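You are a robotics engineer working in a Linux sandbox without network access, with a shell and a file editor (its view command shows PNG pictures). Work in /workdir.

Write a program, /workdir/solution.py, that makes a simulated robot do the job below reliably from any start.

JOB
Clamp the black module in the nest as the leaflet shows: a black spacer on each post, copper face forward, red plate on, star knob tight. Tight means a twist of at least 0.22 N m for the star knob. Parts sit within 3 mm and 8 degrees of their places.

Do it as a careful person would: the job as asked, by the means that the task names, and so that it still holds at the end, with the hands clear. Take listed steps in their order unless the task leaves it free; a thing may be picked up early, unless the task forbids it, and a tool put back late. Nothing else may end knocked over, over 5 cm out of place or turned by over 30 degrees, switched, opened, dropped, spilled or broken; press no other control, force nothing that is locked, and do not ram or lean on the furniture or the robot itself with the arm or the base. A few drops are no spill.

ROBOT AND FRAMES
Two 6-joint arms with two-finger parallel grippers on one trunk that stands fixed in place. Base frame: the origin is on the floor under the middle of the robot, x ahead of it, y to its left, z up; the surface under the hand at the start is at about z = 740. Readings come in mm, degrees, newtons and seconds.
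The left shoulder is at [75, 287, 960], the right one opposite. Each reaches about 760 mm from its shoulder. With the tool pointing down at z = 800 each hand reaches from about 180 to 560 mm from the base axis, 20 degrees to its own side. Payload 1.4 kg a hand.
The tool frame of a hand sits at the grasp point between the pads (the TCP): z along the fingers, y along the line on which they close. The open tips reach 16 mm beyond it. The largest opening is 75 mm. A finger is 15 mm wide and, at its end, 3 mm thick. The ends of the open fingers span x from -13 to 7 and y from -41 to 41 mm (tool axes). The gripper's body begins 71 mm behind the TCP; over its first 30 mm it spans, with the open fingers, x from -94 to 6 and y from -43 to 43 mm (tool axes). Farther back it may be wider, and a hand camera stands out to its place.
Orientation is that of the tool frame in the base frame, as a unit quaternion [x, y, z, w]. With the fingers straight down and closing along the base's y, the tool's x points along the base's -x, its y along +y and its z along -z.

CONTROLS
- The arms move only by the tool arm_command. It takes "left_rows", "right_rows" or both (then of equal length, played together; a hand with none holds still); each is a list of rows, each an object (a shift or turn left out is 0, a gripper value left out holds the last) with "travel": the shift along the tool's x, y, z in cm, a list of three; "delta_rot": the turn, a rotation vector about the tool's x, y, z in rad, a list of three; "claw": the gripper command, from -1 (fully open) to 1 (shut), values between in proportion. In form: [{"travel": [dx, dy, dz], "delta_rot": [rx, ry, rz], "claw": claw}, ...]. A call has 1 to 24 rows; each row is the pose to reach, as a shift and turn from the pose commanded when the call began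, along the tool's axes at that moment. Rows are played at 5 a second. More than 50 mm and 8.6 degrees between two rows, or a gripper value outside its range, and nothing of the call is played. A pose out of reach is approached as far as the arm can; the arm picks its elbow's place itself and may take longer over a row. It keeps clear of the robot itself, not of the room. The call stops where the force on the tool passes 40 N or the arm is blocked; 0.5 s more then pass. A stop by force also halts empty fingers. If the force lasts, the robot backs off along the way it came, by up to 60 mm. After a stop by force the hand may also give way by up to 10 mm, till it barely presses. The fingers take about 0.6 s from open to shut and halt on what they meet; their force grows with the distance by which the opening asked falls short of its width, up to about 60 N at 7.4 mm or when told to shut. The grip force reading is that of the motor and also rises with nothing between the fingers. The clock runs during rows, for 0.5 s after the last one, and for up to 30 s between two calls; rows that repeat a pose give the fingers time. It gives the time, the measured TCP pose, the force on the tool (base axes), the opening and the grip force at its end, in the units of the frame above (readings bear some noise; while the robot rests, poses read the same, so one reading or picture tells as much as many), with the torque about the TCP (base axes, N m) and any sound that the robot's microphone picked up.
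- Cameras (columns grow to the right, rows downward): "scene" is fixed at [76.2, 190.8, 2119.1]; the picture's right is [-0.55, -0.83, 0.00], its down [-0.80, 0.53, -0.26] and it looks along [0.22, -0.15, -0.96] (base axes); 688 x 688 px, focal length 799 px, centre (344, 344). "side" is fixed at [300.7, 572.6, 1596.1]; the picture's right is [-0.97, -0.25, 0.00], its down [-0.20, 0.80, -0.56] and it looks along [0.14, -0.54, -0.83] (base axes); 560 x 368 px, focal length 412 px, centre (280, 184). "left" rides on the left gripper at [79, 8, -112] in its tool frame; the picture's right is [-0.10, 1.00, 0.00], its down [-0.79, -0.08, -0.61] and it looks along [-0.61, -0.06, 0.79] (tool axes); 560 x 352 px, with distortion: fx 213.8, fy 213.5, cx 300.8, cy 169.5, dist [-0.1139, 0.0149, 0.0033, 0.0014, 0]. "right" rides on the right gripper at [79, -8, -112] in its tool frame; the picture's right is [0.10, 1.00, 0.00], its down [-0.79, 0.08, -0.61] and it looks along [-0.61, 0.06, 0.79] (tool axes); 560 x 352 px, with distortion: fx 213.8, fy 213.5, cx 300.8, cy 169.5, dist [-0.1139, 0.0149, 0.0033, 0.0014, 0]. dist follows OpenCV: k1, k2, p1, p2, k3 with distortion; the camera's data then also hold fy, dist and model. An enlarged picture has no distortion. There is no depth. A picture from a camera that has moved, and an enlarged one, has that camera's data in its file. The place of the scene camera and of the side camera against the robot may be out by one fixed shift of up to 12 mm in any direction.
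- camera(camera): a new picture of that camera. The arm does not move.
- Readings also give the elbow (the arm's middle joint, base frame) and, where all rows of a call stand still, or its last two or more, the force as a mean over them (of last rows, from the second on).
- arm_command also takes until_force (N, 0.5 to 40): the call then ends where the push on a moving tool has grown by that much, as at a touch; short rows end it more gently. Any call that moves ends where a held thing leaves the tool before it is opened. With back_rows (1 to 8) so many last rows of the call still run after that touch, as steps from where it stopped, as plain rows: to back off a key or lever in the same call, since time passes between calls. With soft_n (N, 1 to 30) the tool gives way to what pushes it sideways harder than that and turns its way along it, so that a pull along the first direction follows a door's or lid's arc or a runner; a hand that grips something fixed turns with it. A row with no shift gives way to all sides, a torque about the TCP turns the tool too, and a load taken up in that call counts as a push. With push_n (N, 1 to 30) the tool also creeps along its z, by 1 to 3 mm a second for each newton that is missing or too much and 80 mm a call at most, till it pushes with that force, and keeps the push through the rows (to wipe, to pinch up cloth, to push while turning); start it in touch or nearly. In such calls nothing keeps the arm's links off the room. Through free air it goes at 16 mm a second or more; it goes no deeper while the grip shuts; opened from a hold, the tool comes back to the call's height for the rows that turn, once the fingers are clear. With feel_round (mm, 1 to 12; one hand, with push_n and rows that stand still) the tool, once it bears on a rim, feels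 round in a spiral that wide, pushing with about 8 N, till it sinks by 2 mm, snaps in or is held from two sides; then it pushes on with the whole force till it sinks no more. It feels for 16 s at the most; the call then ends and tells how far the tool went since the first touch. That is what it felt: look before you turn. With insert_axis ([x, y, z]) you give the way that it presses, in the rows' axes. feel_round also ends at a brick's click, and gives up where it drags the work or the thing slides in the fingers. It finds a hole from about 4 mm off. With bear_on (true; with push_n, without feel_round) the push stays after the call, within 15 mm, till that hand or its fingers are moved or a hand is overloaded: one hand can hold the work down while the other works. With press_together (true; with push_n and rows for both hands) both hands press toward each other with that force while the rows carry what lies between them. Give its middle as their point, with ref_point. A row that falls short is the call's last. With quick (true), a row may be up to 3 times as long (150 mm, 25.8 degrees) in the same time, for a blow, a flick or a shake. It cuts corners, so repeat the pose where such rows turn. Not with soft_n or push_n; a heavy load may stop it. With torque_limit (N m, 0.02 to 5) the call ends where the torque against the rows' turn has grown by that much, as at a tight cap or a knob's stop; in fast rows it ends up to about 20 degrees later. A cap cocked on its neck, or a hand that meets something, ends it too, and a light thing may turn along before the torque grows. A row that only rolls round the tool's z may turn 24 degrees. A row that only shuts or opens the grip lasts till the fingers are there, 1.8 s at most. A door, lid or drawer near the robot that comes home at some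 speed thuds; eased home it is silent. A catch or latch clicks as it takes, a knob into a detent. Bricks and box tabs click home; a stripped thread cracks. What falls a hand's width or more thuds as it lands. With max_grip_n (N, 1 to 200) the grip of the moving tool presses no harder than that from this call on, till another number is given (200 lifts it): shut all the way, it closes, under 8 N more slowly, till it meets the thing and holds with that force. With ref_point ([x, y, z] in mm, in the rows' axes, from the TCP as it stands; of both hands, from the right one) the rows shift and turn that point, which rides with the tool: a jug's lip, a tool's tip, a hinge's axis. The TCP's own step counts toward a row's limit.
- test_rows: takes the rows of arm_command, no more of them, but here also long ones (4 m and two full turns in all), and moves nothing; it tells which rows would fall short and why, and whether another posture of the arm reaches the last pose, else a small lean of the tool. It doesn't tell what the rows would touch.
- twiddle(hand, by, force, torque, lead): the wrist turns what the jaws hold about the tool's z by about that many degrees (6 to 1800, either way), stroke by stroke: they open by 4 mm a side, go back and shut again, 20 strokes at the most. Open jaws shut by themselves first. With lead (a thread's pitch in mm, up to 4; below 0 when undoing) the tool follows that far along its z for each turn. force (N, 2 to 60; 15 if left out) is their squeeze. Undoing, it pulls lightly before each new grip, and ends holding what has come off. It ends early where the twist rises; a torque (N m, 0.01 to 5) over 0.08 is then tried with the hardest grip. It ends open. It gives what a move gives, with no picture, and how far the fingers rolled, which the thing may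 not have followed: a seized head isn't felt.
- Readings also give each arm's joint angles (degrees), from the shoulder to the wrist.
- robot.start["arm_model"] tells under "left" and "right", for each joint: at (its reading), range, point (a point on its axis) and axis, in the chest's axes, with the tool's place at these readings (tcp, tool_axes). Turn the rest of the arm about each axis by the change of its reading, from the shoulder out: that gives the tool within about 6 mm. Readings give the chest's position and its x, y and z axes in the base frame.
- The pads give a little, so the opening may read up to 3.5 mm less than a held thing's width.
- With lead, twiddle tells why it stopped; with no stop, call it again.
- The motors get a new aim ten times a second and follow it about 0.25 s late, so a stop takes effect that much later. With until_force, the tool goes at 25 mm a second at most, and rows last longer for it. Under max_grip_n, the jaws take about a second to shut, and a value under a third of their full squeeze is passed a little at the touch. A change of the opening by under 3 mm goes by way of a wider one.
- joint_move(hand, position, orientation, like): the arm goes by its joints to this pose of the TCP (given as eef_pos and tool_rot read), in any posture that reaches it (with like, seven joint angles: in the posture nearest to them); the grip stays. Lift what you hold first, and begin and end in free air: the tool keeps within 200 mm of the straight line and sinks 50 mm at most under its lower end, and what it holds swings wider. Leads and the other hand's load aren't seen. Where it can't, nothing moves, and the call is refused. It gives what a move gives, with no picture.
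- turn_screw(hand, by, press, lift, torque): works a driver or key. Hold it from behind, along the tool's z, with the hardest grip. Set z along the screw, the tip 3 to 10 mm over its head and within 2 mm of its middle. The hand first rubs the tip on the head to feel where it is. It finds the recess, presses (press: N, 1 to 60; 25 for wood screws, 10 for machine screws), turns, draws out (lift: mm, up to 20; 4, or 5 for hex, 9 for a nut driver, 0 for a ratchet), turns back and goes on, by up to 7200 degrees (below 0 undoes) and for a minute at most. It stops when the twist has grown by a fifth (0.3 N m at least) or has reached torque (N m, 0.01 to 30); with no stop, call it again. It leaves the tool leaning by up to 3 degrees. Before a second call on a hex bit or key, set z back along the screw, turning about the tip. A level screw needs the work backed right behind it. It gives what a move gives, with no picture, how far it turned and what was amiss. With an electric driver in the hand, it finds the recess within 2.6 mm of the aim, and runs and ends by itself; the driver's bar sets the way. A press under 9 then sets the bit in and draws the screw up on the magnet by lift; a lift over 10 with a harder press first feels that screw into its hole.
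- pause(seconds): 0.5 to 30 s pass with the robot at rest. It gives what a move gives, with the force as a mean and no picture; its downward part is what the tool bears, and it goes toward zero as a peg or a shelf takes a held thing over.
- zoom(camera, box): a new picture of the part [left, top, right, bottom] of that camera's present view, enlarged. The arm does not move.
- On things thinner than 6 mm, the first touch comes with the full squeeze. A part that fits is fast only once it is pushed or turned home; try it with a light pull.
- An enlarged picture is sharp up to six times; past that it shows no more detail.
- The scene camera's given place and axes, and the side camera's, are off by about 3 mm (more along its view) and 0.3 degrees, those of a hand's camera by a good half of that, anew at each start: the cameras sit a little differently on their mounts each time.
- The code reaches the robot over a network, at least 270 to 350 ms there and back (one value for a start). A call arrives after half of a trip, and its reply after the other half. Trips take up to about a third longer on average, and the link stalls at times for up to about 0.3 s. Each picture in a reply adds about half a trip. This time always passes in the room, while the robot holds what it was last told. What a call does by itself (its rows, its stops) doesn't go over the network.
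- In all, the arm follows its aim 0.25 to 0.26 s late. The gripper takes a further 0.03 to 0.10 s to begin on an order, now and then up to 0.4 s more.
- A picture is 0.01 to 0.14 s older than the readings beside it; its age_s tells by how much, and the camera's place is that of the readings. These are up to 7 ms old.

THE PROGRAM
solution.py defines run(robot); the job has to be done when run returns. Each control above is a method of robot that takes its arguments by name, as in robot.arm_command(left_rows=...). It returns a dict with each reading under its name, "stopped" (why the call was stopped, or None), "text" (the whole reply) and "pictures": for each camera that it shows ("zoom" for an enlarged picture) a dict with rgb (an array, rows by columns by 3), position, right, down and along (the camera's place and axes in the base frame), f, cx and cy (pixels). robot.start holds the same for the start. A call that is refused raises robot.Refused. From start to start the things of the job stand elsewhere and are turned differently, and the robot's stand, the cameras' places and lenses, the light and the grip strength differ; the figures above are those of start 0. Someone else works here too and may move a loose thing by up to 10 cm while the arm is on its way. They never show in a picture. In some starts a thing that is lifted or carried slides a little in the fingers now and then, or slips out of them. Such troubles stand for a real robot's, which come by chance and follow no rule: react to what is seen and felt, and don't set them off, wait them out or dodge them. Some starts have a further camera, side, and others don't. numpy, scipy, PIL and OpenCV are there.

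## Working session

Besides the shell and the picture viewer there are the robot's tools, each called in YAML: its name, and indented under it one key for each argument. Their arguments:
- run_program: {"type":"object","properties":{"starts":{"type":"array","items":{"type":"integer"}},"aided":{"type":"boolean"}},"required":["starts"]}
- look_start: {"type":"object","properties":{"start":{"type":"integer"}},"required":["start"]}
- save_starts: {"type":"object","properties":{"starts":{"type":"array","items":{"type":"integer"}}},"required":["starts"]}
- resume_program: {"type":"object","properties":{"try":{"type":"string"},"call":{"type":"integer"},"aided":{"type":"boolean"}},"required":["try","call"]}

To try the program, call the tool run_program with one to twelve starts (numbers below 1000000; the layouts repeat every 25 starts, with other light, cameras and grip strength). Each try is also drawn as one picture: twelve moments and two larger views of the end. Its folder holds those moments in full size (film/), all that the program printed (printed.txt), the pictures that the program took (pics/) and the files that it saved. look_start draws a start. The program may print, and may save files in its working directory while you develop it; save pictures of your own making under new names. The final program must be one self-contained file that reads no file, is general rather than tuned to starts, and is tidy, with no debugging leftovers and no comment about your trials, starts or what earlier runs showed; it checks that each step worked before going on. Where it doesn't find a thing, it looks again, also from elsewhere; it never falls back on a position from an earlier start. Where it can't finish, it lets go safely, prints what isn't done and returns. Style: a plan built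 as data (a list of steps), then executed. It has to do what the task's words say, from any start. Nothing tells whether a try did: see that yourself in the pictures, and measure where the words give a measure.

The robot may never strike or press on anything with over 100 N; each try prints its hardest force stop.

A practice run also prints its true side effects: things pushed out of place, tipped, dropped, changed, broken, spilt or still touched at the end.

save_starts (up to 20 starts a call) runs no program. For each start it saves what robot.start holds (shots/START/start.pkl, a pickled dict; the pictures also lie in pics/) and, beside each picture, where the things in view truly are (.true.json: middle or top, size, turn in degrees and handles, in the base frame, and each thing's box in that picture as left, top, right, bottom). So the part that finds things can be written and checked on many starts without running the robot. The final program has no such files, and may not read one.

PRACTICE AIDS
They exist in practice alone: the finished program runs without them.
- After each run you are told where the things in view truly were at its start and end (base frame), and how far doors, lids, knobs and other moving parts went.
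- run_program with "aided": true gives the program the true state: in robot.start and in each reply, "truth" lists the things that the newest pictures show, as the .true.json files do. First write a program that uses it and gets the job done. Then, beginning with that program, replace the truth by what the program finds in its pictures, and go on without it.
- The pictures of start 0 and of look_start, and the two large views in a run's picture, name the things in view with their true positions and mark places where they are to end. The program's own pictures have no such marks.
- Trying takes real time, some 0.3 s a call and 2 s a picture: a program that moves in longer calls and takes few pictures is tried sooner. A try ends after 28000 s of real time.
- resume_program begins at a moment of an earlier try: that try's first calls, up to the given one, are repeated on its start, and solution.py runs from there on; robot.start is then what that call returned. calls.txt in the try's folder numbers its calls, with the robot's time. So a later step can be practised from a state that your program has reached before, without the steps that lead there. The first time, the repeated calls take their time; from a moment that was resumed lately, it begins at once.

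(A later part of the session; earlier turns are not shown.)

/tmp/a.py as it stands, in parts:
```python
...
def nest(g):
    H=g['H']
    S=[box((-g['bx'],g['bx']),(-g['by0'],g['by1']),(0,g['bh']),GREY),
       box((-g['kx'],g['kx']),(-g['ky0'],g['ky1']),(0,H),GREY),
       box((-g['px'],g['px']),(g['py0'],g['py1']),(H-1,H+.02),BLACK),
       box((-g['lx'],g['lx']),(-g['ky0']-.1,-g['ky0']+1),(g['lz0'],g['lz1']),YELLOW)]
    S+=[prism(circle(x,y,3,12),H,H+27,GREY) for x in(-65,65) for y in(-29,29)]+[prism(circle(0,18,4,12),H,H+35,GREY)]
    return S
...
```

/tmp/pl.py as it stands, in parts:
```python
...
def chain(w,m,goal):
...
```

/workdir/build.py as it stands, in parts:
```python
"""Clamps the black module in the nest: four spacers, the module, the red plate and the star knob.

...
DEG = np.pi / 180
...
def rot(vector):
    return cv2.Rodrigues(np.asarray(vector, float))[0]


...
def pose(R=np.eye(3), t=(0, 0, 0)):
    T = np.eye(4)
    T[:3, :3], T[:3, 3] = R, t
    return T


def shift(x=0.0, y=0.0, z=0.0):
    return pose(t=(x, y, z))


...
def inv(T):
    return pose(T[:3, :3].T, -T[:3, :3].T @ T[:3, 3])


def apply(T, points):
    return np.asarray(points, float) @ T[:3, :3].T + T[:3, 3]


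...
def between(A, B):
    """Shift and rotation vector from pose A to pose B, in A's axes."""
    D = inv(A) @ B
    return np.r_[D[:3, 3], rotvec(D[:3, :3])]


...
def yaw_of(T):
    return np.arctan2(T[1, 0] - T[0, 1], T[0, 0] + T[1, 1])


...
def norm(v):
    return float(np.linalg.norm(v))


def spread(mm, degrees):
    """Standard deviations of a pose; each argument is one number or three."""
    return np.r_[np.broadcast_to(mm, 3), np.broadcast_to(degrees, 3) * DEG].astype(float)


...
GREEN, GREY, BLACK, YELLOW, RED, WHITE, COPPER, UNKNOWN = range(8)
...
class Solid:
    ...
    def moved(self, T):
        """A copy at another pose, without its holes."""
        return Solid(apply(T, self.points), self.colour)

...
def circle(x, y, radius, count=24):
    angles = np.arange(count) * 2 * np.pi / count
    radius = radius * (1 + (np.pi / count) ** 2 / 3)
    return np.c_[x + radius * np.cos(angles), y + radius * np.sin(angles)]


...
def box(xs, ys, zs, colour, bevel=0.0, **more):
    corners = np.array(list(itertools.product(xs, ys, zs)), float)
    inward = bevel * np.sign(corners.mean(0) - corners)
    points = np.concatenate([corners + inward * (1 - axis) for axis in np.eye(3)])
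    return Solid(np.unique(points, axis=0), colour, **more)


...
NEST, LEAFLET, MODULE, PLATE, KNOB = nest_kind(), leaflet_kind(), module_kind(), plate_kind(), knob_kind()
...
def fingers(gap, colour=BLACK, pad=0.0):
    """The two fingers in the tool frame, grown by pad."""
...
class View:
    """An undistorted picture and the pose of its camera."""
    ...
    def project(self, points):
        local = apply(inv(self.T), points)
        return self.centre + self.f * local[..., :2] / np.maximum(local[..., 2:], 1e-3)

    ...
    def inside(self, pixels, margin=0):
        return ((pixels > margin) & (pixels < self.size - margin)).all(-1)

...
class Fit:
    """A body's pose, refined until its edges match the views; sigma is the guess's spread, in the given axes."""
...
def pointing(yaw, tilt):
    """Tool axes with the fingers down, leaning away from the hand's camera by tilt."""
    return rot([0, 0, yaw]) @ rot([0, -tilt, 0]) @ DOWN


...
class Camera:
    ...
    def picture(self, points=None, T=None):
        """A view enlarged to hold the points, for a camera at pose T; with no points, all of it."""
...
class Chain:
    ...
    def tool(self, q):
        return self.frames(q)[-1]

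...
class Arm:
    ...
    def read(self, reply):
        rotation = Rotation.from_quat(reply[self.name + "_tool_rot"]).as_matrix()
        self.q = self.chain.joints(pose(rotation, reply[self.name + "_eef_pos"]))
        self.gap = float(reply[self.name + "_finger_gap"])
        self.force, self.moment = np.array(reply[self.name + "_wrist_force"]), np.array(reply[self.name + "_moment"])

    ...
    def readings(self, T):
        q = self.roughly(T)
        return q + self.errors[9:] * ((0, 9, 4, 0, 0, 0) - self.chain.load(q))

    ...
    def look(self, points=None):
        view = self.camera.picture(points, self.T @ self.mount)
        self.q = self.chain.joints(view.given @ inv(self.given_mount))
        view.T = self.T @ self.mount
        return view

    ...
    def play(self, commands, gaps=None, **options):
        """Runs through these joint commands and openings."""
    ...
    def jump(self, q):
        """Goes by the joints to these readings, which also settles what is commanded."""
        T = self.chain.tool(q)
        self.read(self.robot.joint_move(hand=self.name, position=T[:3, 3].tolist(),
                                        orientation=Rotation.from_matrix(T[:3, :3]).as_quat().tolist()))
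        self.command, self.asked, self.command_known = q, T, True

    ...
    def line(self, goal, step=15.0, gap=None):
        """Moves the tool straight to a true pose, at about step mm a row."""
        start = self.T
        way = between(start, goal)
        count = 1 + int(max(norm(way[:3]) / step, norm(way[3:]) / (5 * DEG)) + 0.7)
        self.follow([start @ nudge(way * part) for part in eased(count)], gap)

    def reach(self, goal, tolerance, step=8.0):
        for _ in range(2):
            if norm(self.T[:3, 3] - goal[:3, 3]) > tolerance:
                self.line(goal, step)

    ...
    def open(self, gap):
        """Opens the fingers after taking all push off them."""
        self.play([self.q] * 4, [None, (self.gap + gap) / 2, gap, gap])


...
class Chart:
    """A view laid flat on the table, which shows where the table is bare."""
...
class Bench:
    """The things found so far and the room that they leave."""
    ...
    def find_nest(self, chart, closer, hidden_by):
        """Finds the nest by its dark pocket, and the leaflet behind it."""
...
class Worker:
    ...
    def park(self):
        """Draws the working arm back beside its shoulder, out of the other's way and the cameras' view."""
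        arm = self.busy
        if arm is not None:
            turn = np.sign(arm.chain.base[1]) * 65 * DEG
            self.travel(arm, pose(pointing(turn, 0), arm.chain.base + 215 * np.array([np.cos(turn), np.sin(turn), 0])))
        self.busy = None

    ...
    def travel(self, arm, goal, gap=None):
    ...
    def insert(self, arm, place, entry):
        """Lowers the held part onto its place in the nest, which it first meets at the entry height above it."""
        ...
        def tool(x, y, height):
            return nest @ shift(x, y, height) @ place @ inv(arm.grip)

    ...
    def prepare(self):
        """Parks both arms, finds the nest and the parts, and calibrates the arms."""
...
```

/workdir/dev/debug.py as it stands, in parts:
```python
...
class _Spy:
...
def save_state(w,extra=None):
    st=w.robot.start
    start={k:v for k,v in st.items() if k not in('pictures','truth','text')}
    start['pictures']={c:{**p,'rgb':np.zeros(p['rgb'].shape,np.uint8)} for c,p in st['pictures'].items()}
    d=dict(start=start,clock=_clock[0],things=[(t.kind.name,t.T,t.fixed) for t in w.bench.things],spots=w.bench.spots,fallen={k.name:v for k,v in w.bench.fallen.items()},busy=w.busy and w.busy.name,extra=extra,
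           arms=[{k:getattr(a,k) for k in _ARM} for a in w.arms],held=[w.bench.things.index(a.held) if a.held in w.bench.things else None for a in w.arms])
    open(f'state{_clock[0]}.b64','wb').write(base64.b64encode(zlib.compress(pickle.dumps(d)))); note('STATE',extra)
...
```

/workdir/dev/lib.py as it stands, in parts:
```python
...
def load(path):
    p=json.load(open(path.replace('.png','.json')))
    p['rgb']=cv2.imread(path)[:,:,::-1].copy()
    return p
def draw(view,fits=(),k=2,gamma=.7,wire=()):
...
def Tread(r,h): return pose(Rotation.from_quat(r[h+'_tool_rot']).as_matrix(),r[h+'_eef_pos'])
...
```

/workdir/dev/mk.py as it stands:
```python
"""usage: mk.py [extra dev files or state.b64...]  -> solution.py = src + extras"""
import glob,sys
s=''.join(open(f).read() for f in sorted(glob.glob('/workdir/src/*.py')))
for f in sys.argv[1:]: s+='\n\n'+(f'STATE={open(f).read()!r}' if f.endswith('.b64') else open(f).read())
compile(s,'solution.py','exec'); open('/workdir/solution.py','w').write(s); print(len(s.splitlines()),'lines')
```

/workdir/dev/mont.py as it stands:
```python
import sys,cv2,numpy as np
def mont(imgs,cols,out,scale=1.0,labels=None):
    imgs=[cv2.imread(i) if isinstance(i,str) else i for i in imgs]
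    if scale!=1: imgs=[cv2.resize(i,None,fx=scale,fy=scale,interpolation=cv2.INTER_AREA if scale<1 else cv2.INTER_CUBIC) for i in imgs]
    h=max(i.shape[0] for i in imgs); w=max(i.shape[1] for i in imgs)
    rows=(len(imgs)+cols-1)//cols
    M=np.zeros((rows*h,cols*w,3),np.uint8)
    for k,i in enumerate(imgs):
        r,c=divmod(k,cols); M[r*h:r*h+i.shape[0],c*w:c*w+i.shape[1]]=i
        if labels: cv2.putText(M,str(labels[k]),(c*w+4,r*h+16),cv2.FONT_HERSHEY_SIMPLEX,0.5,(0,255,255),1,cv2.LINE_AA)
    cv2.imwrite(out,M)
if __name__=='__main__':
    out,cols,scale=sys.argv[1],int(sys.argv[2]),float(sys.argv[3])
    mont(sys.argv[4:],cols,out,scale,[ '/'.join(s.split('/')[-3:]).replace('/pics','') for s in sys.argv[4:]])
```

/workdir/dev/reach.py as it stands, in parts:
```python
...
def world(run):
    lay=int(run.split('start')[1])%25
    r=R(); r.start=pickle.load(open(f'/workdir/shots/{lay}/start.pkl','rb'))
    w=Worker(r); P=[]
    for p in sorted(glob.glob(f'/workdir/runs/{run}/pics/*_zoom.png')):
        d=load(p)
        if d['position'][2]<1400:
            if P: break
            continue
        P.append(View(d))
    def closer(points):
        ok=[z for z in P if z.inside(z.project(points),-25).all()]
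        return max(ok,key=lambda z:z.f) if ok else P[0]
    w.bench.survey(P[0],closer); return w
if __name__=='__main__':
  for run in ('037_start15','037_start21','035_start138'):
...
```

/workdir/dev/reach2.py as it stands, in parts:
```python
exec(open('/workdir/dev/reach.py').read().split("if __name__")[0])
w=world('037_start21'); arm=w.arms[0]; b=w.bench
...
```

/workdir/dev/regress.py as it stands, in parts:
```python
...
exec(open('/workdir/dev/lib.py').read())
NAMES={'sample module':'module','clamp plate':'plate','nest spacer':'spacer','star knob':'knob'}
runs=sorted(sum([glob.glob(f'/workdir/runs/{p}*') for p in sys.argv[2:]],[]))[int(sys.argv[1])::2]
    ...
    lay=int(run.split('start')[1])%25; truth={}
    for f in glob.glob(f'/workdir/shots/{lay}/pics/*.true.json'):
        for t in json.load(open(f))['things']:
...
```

```bash
cd /workdir; export OMP_NUM_THREADS=1; python3 - <<'E'
import cv2,sys,json,pickle,numpy as np
sys.path.insert(0,'dev')
exec(open('dev/lib.py').read())
ims=[]
for s in range(25):
    st=pickle.load(open(f'shots/{s}/start.pkl','rb'))
    for cam in ('side','scene'):
        if cam not in st['pictures']: continue
        v=View(st['pictures'][cam])
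        for h in('left','right'):
            T=Tread(st,h); c=apply(T,(40,0,-90)); p=v.project(c); d=apply(inv(v.T),c)[2]
            ray=(c-v.T[:3,3])/norm(c-v.T[:3,3])
            r=130*v.f/d
            if v.inside(p,r*.6) and d>100: ims.append((abs(ray@T[:3,1]),r,s,cam,h,v,p,T))
ims.sort(key=lambda i:-i[0]*i[1]); out=[]
for a,r,s,cam,h,v,p,T in ims[:6]:
    k=240/r; M=np.array([[k,0,240-k*p[0]],[0,k,240-k*p[1]]]); im=cv2.warpAffine((255*(v.rgb[:,:,::-1]/255)**.6).astype(np.uint8),M,(480,480),flags=cv2.INTER_CUBIC)
    for so in (box((-94, 6), (-62, 62), (-100, -54), BLACK), box((58, 100), (-28, 28), (-135, -92), BLACK)):
        for e in so.edges:
            a_,b_=((v.project(apply(T,e))-p)*k+240).astype(int); cv2.line(im,tuple(map(int,a_)),tuple(map(int,b_)),(255,255,0),1)
    out.append(im); print(s,cam,h,round(a,2),round(r))
mont(out,3,'/tmp/m.png')
E
```

```text
12 side right 0.98 92
11 side right 0.89 97
6 scene right 0.56 145
10 side left 0.68 116
17 side left 0.47 150
18 side left 0.64 110
```

View /tmp/m.png

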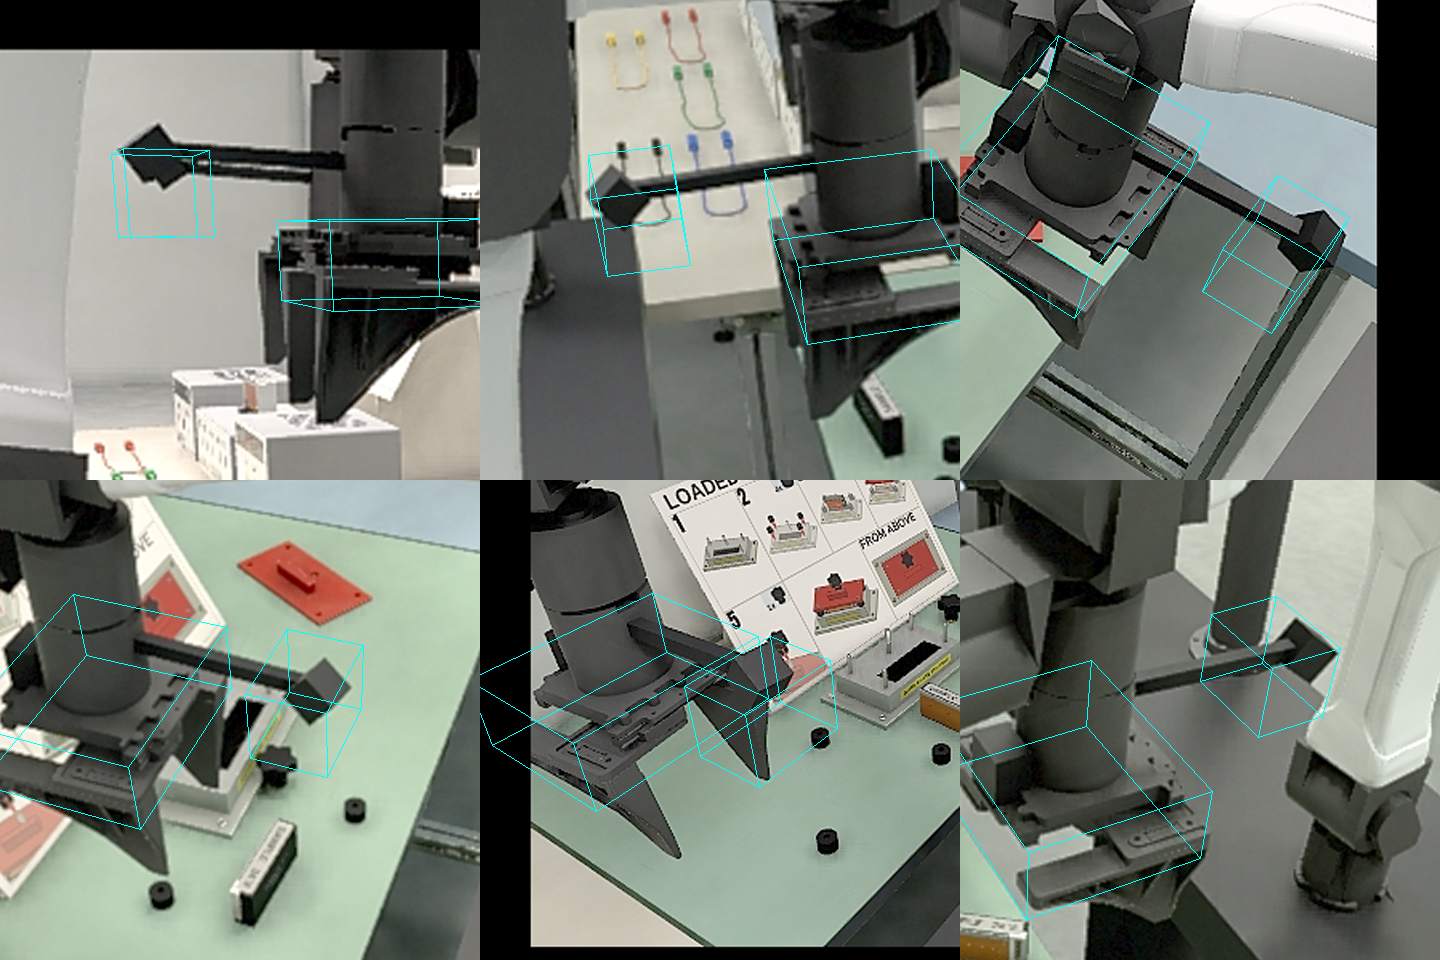

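```bash
cd /workdir; export OMP_NUM_THREADS=1; cat > dev/layouts.py <<'E'
exec(open('/workdir/dev/reach.py').read().split("if __name__")[0])
NAMES={'sample module':'module','clamp plate':'plate','nest spacer':'spacer','star knob':'knob'}
out={}
for lay in range(25):
    run=[r for r in sorted(glob.glob('/workdir/runs/0[23]*')) if int(r.split('start')[1])%25==lay and int(r.split('/')[-1][:3]) in(28,29,30,27,37,36,26)]
    for r in run[::-1]:
        fs=sorted(glob.glob(r+'/pics/*_zoom.png'))[:3]; vs=[View(load(f)) for f in fs]
        if vs and vs[0].T[2,3]>1500: break
    it=iter(vs[1:]); b=Bench(); b.find_nest(Chart(vs[0]),lambda p:next(it),())
    n=b.nest.T[:2,3]; true=np.round((n-(3,27))/50)*50+(3,27); d=true-n
    truth={}
    for f in glob.glob(f'/workdir/shots/{lay}/pics/*.true.json'):
        for t in json.load(open(f))['things']:
            if t['name'] in NAMES or 'leaflet' in t['name']: truth[tuple(t['centre'])]=t
    L=shift(*d)@b.leaflet.T
    lt=[t for t in truth.values() if 'leaflet' in t['name']]
    parts=[(NAMES[t['name']],t['centre'][:2],t['yaw']) for t in truth.values() if t['name'] in NAMES]
    out[lay]=dict(nest=true,leaflet=L,parts=parts)
    print(lay,true,'leaf',(L[:2,3]-true).round(),round(yaw_of(L)/DEG,1),[ (apply(inv(L),t['centre'])[:2].round(1).tolist(),t['yaw']) for t in lt][:1],' '.join(f'{k[0]}({c[0]-true[0]:.0f},{c[1]-true[1]:.0f})' for k,c,_ in sorted(parts)))
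pickle.dump(out,open('/workdir/dev/layouts.pkl','wb'))
im=np.full((700,1200,3),255,np.uint8); col={'spacer':(0,0,0),'plate':(0,0,255),'knob':(255,0,0),'module':(0,140,255)}
for o in out.values():
    for k,c,_ in o['parts']:
        x,y=np.subtract(c,o['nest']); cv2.circle(im,(int(600-y*1.2),int(350-x*1.2)),6,col[k],-1)
    a,b_=[apply(o['leaflet'],(s,0,0))[:2]-o['nest'] for s in(-210,210)]
    cv2.line(im,(int(600-a[1]*1.2),int(350-a[0]*1.2)),(int(600-b_[1]*1.2),int(350-b_[0]*1.2)),(0,180,0),1)
cv2.rectangle(im,(480,284),(720,416),(128,128,128),2); cv2.imwrite('/tmp/m.png',im)
E
python3 dev/layouts.py
```

```text
0 [553.  27.] leaf [93. 17.] -86.8 [] k(-108,-132) m(-113,-206) p(-62,-294) s(-132,292) s(-107,148) s(-99,3) s(-75,352)
1 [453.  27.] leaf [82. 37.] -86.1 [([-1.1, 96.3], -86.0)] k(-161,-147) m(-131,9) p(-31,-247) s(-135,143) s(-94,149) s(-71,-6) s(23,172)
2 [453. -73.] leaf [ 98. -11.] -87.5 [([-9.1, 91.4], -87.0)] k(-125,-141) m(-108,114) p(-63,-289) s(-103,210) s(-39,385) s(86,376) s(124,270)
3 [453. -73.] leaf [88. 42.] -89.7 [([1.1, 95.2], -90.0)] k(-109,-136) m(-114,-226) p(33,-294) s(-136,-56) s(-115,197) s(-36,199) s(36,320)
4 [ 503. -123.] leaf [101. -36.] -91.4 [([-8.2, 88.8], -92.0)] k(-142,-104) m(-135,64) p(-85,-315) s(-166,279) s(-56,-174) s(-34,155) s(9,145)
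5 [553. -73.] leaf [91.  8.] -86.7 [] k(-145,74) m(30,310) p(-33,-257) s(-169,196) s(-151,-37) s(-112,250) s(-69,155)
6 [ 553. -123.] leaf [88. 18.] -89.1 [] k(-80,-73) m(-89,156) p(-58,-277) s(-157,67) s(-140,-44) s(-24,137) s(0,247)
7 [453. -73.] leaf [ 94. 134.] -93.2 [([2.9, 94.3], -93.0)] k(-191,122) m(-12,208) p(133,-192) s(-160,198) s(-151,-5) s(-109,92) s(-13,143)
8 [503. -73.] leaf [96.  3.] -89.7 [] k(-112,-246) m(-130,-81) p(-28,-263) s(-95,215) s(-6,-149) s(1,274) s(29,326)
9 [503.  27.] leaf [79. 12.] -94.9 [([-1.3, 95.3], -95.0)] k(-82,-133) m(-139,173) p(61,-319) s(-144,294) s(-133,77) s(-93,147) s(102,360)
10 [453.  27.] leaf [86. 13.] -93.5 [([-2.3, 96.1], -93.0)] k(-68,17) m(-105,141) p(21,-302) s(-152,36) s(-139,317) s(-26,184) s(87,291)
11 [503.  27.] leaf [ 92. -53.] -87.1 [] k(-120,-134) m(-157,157) p(-40,-246) s(-123,50) s(-102,101) s(-28,168) s(65,287)
12 [503. -73.] leaf [85. 35.] -91.5 [([-1.8, 94.8], -91.0)] k(-83,-81) m(-58,203) p(-60,-201) s(-180,251) s(-129,349) s(-91,129) s(19,170)
13 [453.  27.] leaf [80.  9.] -91.8 [([-3.4, 93.4], -92.0)] k(-23,-236) m(-123,-86) p(87,-306) s(-146,26) s(-106,185) s(-97,124) s(144,266)
14 [553.  77.] leaf [100.  33.] -90.5 [] k(-138,-68) m(-60,-160) p(-84,-294) s(-124,300) s(-108,178) s(-94,46) s(19,321)
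15 [503.  27.] leaf [93. 40.] -88.2 [] k(-150,-171) m(-10,197) p(15,-280) s(-146,224) s(-119,19) s(4,300) s(163,274)
16 [453. -73.] leaf [ 76. 100.] -89.8 [([-0.8, 95.0], -90.0)] k(45,-181) m(-135,4) p(-75,-308) s(-163,100) s(-148,263) s(-128,179) s(-94,263)
17 [503. -23.] leaf [ 87. -68.] -89.6 [] k(35,-168) m(-117,44) p(-95,-255) s(-190,38) s(-143,106) s(-127,284) s(-4,162)
18 [453.  77.] leaf [102.   9.] -91.0 [([2.7, 90.6], -91.0)] k(-157,-79) m(-146,77) p(-51,-261) s(-125,230) s(-107,318) s(3,198) s(49,144)
19 [503. -73.] leaf [ 83. -64.] -86.8 [] k(-120,-60) m(-97,-182) p(13,-235) s(-17,249) s(-6,-122) s(9,336) s(38,134)
20 [ 553. -123.] leaf [102.  -3.] -90.5 [] k(-117,-21) m(-142,96) p(-10,-184) s(-111,295) s(-77,135) s(27,297) s(49,239)
21 [603. -23.] leaf [ 84. -49.] -91.1 [] k(-117,-110) m(-141,39) p(-36,-266) s(-140,-49) s(-121,382) s(-119,127) s(158,209)
22 [503.  27.] leaf [  99. -109.] -91.7 [([0.5, 93.8], -92.0)] k(-126,31) m(-165,-162) p(-58,-233) s(-125,126) s(-37,235) s(24,162) s(43,217)
23 [503. -73.] leaf [83. 18.] -84.9 [] k(-111,-138) m(-147,-238) p(48,-323) s(-172,-57) s(-135,51) s(-116,149) s(-44,308)
24 [ 503. -123.] leaf [ 92. -24.] -87.1 [([1.7, 96.2], -87.0)] k(-154,-25) m(-72,167) p(-126,-174) s(-161,130) s(-121,79) s(24,290) s(52,195)
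```

View /tmp/m.png

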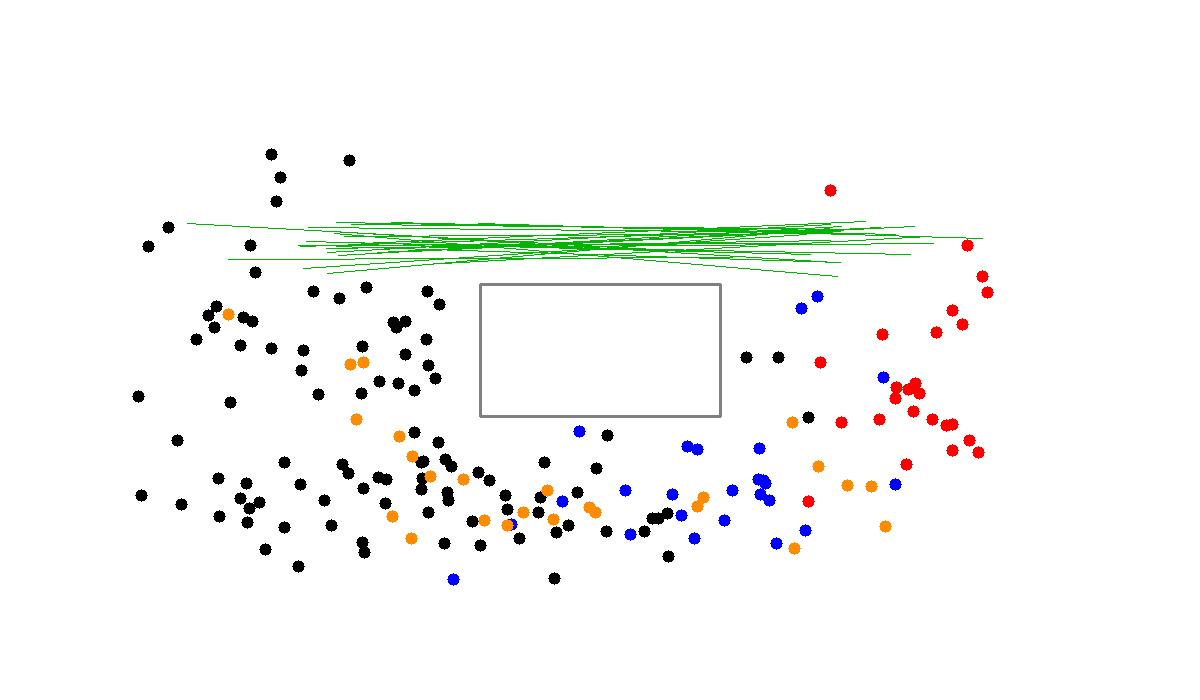

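```bash
cd /workdir; export OMP_NUM_THREADS=1; cat > dev/p14.py <<'E'
# practice probe: pictures of the hand and of the leaflet's side; how straight the elbow may be
def run(robot):
    r=_Spy(robot); w=Worker(r); w.prepare(); save_state(w,1); w.park()
    arm=w.arms[0]; rec=[]
    def shot(tag,cam):
        T=arm.T; v=cam.picture(apply(T,list(itertools.product((-110,115),(-80,80),(-200,30)))))
        rec.append((tag,_clock[0],v.rgb.astype(np.uint8),v.f,v.centre,v.T,T,arm.gap))
    w.travel(arm,pose(pointing(0,40*DEG),(520,280,960)),33)
    for roll in (0,85,-85):
        T=pose(pointing(0,85*DEG)@rot([0,0,roll*DEG]),(620,280,960))
        arm.jump(arm.readings(T))
        for gap in ((33,0,75,33) if roll==0 else (33,)):
            arm.play([arm.command]*5,gap); shot(f'roll{roll} gap{gap}',w.cameras[0])
    arm.jump(arm.readings(pose(pointing(0,50*DEG),(600,280,900))))
    for elbow in (20,14,10,7,5,3,1):
        q=np.array([0,75,elbow,45,0,0])*DEG; way=between(arm.asked,arm.chain.tool(q))
        print(elbow,r.test_rows(left_rows=[{'travel':(way[:3]/10).tolist(),'delta_rot':way[3:].tolist()}])['text'][:300])
    for elbow in (20,14,10,7,4,2):
        q=np.array([0,75,elbow,45,0,0])*DEG
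        try: arm.play([q]*2)
        except Trouble as e: print(e)
        print(elbow,'read',arm.q/DEG,arm.command_known,r.pause(seconds=.5)['left_joint angles'])
    for y,yaw in ((330,-50),(400,-70),(250,-20)):
        arm.jump(arm.readings(pose(pointing(yaw*DEG,45*DEG),(660,y,860)))); 
        for pts in (None,apply(w.bench.leaflet.T,[(-210,0,0),(-210,200,0),(-210,70,130),(-270,70,0)])):
            v=arm.look(pts); rec.append(('leaflet',_clock[0],v.rgb.astype(np.uint8),v.f,v.centre,v.T,w.bench.leaflet.T,arm.gap))
    pickle.dump(rec,open('rec.pkl','wb'))
    print(arm.errors)
E
python3 dev/mk.py dev/debug.py dev/p14.py
```

```text
1750 lines
```

run_program:
  starts: [21]

```text
start 21: the program ran to its end; ended at 144 s after 85 calls; force stops 0; side effects: none; picture: runs/039_start21/film.png
truly, at the start (base frame, mm): sample module middle [462.0, 16.0, 761.0], turned -128.0 degrees; clamp plate middle [567.0, -289.0, 750.0], turned 147.0 degrees; nest spacer middle [463.0, -72.0, 748.0], turned -168.0 degrees; nest spacer middle [484.0, 104.0, 748.0], turned -14.0 degrees; nest spacer middle [482.0, 359.0, 748.0], turned -147.0 degrees; nest spacer middle [761.0, 186.0, 748.0], turned -46.0 degrees; star knob middle [486.0, -133.0, 757.0], turned 116.0 degrees; electronic load middle [533.0, 720.0, 799.0], turned -90.0 degrees; long sleeve middle [548.0, -725.0, 773.0], turned -90.0 degrees
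truly, at the end (base frame, mm): sample module middle [462.0, 16.0, 761.0], turned -128.0 degrees; clamp plate middle [567.0, -289.0, 750.0], turned 147.0 degrees; nest spacer middle [463.0, -72.0, 748.0], turned -168.0 degrees; nest spacer middle [484.0, 104.0, 748.0], turned -14.0 degrees; nest spacer middle [482.0, 359.0, 748.0], turned -147.0 degrees; nest spacer middle [761.0, 186.0, 748.0], turned -46.0 degrees; star knob middle [486.0, -133.0, 757.0], turned 116.0 degrees; nest leaflet middle [782.0, -74.0, 873.0], turned -91.0 degrees
20 every row is in reach
14 every row is in reach
10 every row is in reach
7 every row is in reach
5 every row is in reach
3 every row is in reach
1 every row is in reach
20 read [-0.2 73.2 21.3 44.4 -0.4 -0.4] True [0.2, 73.5, 0.0, 34.5, 30.9, 90.4, 0.5]
14 read [-0.2 74.6 14.6 44.9 -0.3 -0.1] True [0.2, 74.8, 0.0, 28.0, 31.3, 90.2, 0.1]
10 read [-0.3 74.6 13.9 43.9 -0.3 -0.1] True [0.3, 75.2, 0.0, 26.1, 30.8, 90.3, 0.2]
7 read [-0.1 74.8  9.2 44.3 -0.2 -0.2] True [0.2, 75.2, 0.0, 22.3, 30.9, 90.2, 0.2]
4 read [-0.1 74.3  8.  43.6 -0.2 -0.2] True [0.1, 74.4, 0.0, 21.5, 29.9, 90.2, 0.1]
2 read [-0.1 73.5  7.1 43.  -0.3 -0.1] True [0.1, 73.4, 0.0, 21.0, 29.1, 90.3, 0.1]
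[-13.3  -7.7  -2.2   0.   -0.   -0.   -0.    0.   -0.   -0.    0.    0.    0.    0.    0. ]
```

```bash
cd /workdir; export OMP_NUM_THREADS=1; cat > dev/handpics.py <<'E'
exec(open('/workdir/dev/lib.py').read())
rec=pickle.load(open('runs/039_start21/rec.pkl','rb'))
def V(r):
    v=View.__new__(View); v.rgb=r[2].astype(np.float32); v.f,v.centre,v.T=r[3:6]; v.size=np.array(v.rgb.shape[1::-1]); return v
if __name__=='__main__':
  out=[]
  for r in rec[:6]:
    v=V(r); T=r[6]
    fit=Fit([v],fingers(r[7]),T,spread(4,0.3),reaches=(16,10,6,3)); print(r[0],r[7],fit.share,between(T,fit.T))
    shapes=fingers(r[7])+[box((-94, 6), (-62, 62), (-100, -54), BLACK), box((58, 100), (-28, 28), (-135, -92), BLACK)]
    im=draw(v,k=1,gamma=.55,wire=[(shapes,T)]); out.append(im)
  mont([out[i] for i in (0,1,4,5)],2,'/tmp/m.png')
E
python3 dev/handpics.py
```

```text
roll0 gap33 33.3 0.33088235294117646 [ 0.14  0.41  0.93  0.    0.   -0.  ]
roll0 gap0 0.0 0.24271844660194175 [-0.1  0.8  0.3 -0.  -0.   0. ]
roll0 gap75 74.8 0.4028776978417266 [-0.19  1.44  0.96  0.    0.   -0.  ]
roll0 gap33 33.1 0.2962962962962963 [-0.38  1.14  0.95  0.   -0.   -0.  ]
roll85 gap33 33.1 0.3732394366197183 [ 3.17  1.4   0.62  0.   -0.   -0.  ]
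roll-85 gap33 33.1 0.3712121212121212 [ 1.36 -0.42  0.6  -0.    0.   -0.  ]
```

View /tmp/m.png

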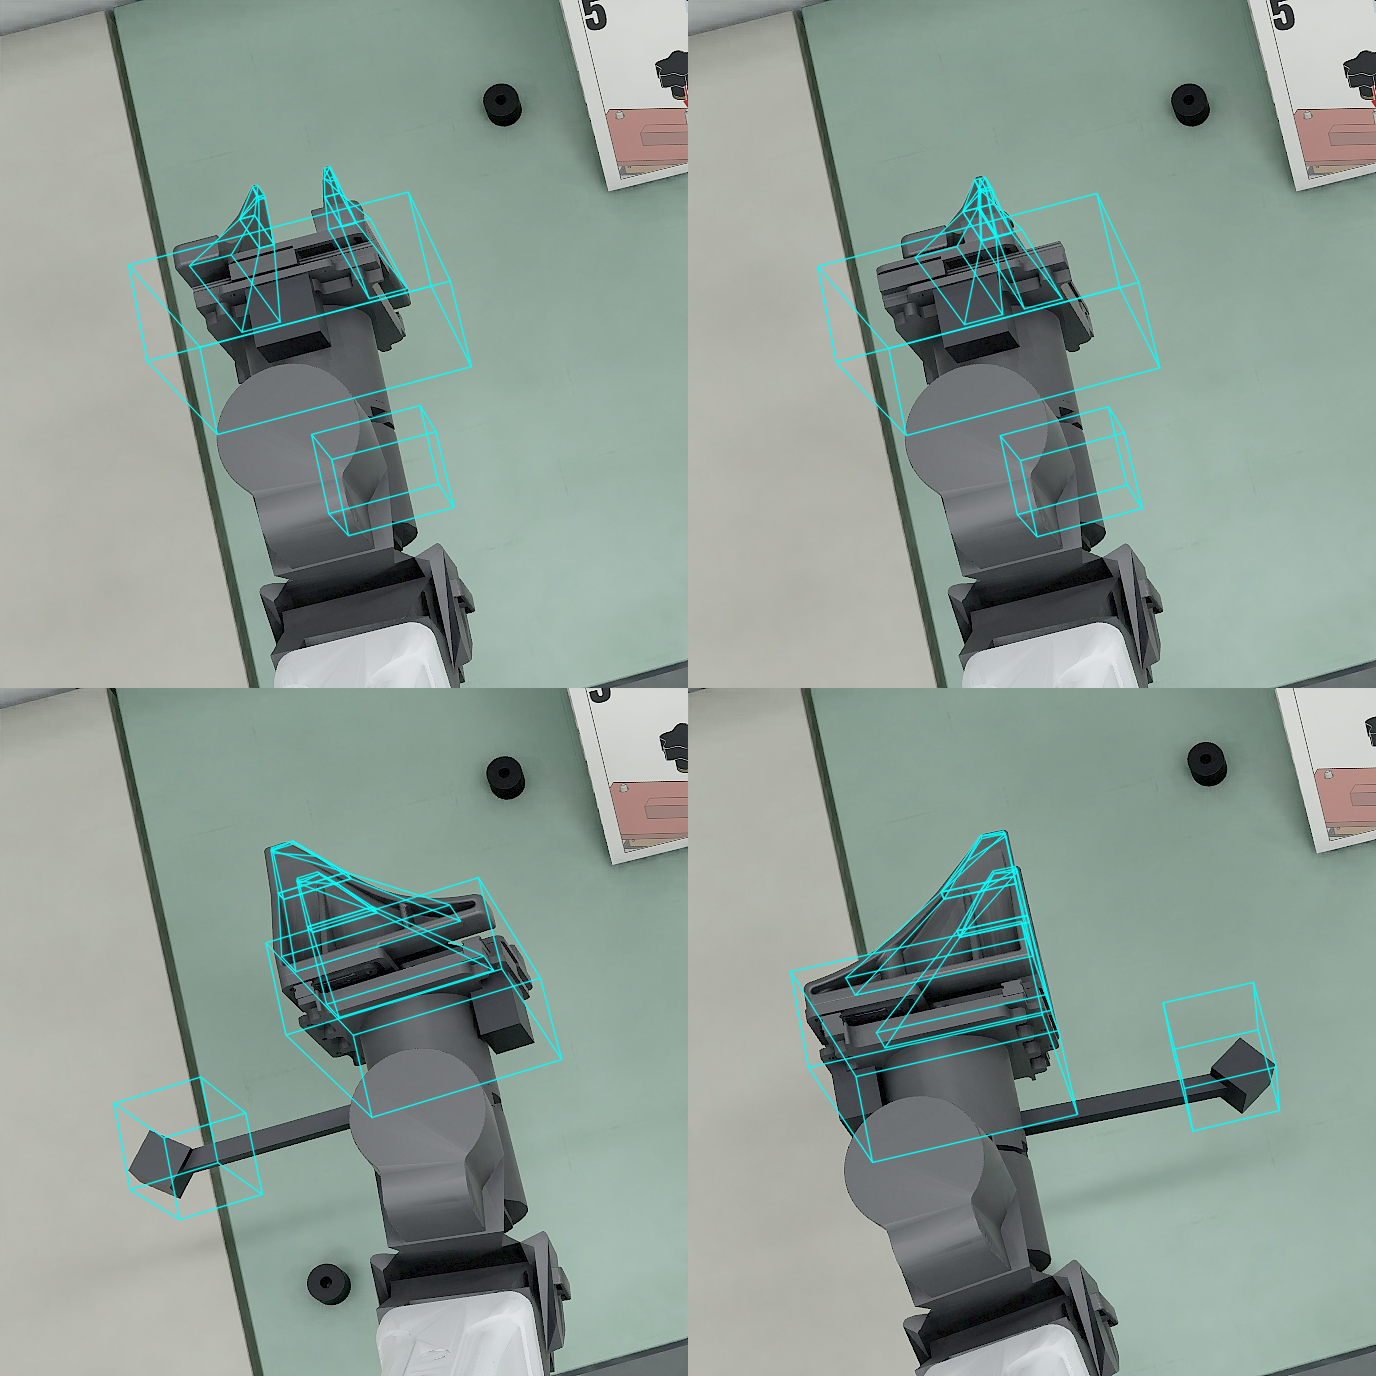

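```bash
cd /workdir; export OMP_NUM_THREADS=1; python3 - <<'E'
exec(open('dev/handpics.py').read().split("if __name__")[0])
C=pose(Rotation.from_matrix(np.array([[-0.10,1,0],[-0.79,-0.08,-0.61],[-0.61,-0.06,0.79]]).T).as_matrix(),(79,8,-112))
out=[]
for i in (0,2,4,5):
    r=rec[i]; v=V(r); T=r[6]@shift(*{0:(0,.5,1),2:(0,1,1),4:(3,0,.6),5:(1.4,0,.6)}[i]); g=r[7]/2
    shapes=[box((-94, 6), (-43, 43), (-101, -71), BLACK), box((-88,6),(g-8,g+27),(-68,-52),BLACK),box((-88,6),(-g-27,-g+8),(-68,-52),BLACK), box((-13,13),(-11,11),(-24,-2),BLACK).moved(C)]
    out.append(draw(v,k=1,gamma=.5,wire=[(shapes,T)]))
out=[cv2.resize(o[y:y+430,x:x+520],None,fx=1.45,fy=1.45,interpolation=cv2.INTER_CUBIC) for o,(x,y) in zip(out,((60,130),(60,130),(80,120),(90,100)))]
mont(out,2,'/tmp/m.png')
out=[]
for r in rec[6:]:
    v=V(r); out.append(draw(v,k=1,gamma=.8,wire=[(LEAFLET.solids,r[6])]))
mont(out,2,'/tmp/m2.png',1.3)
E
```

```text
(no output)
```

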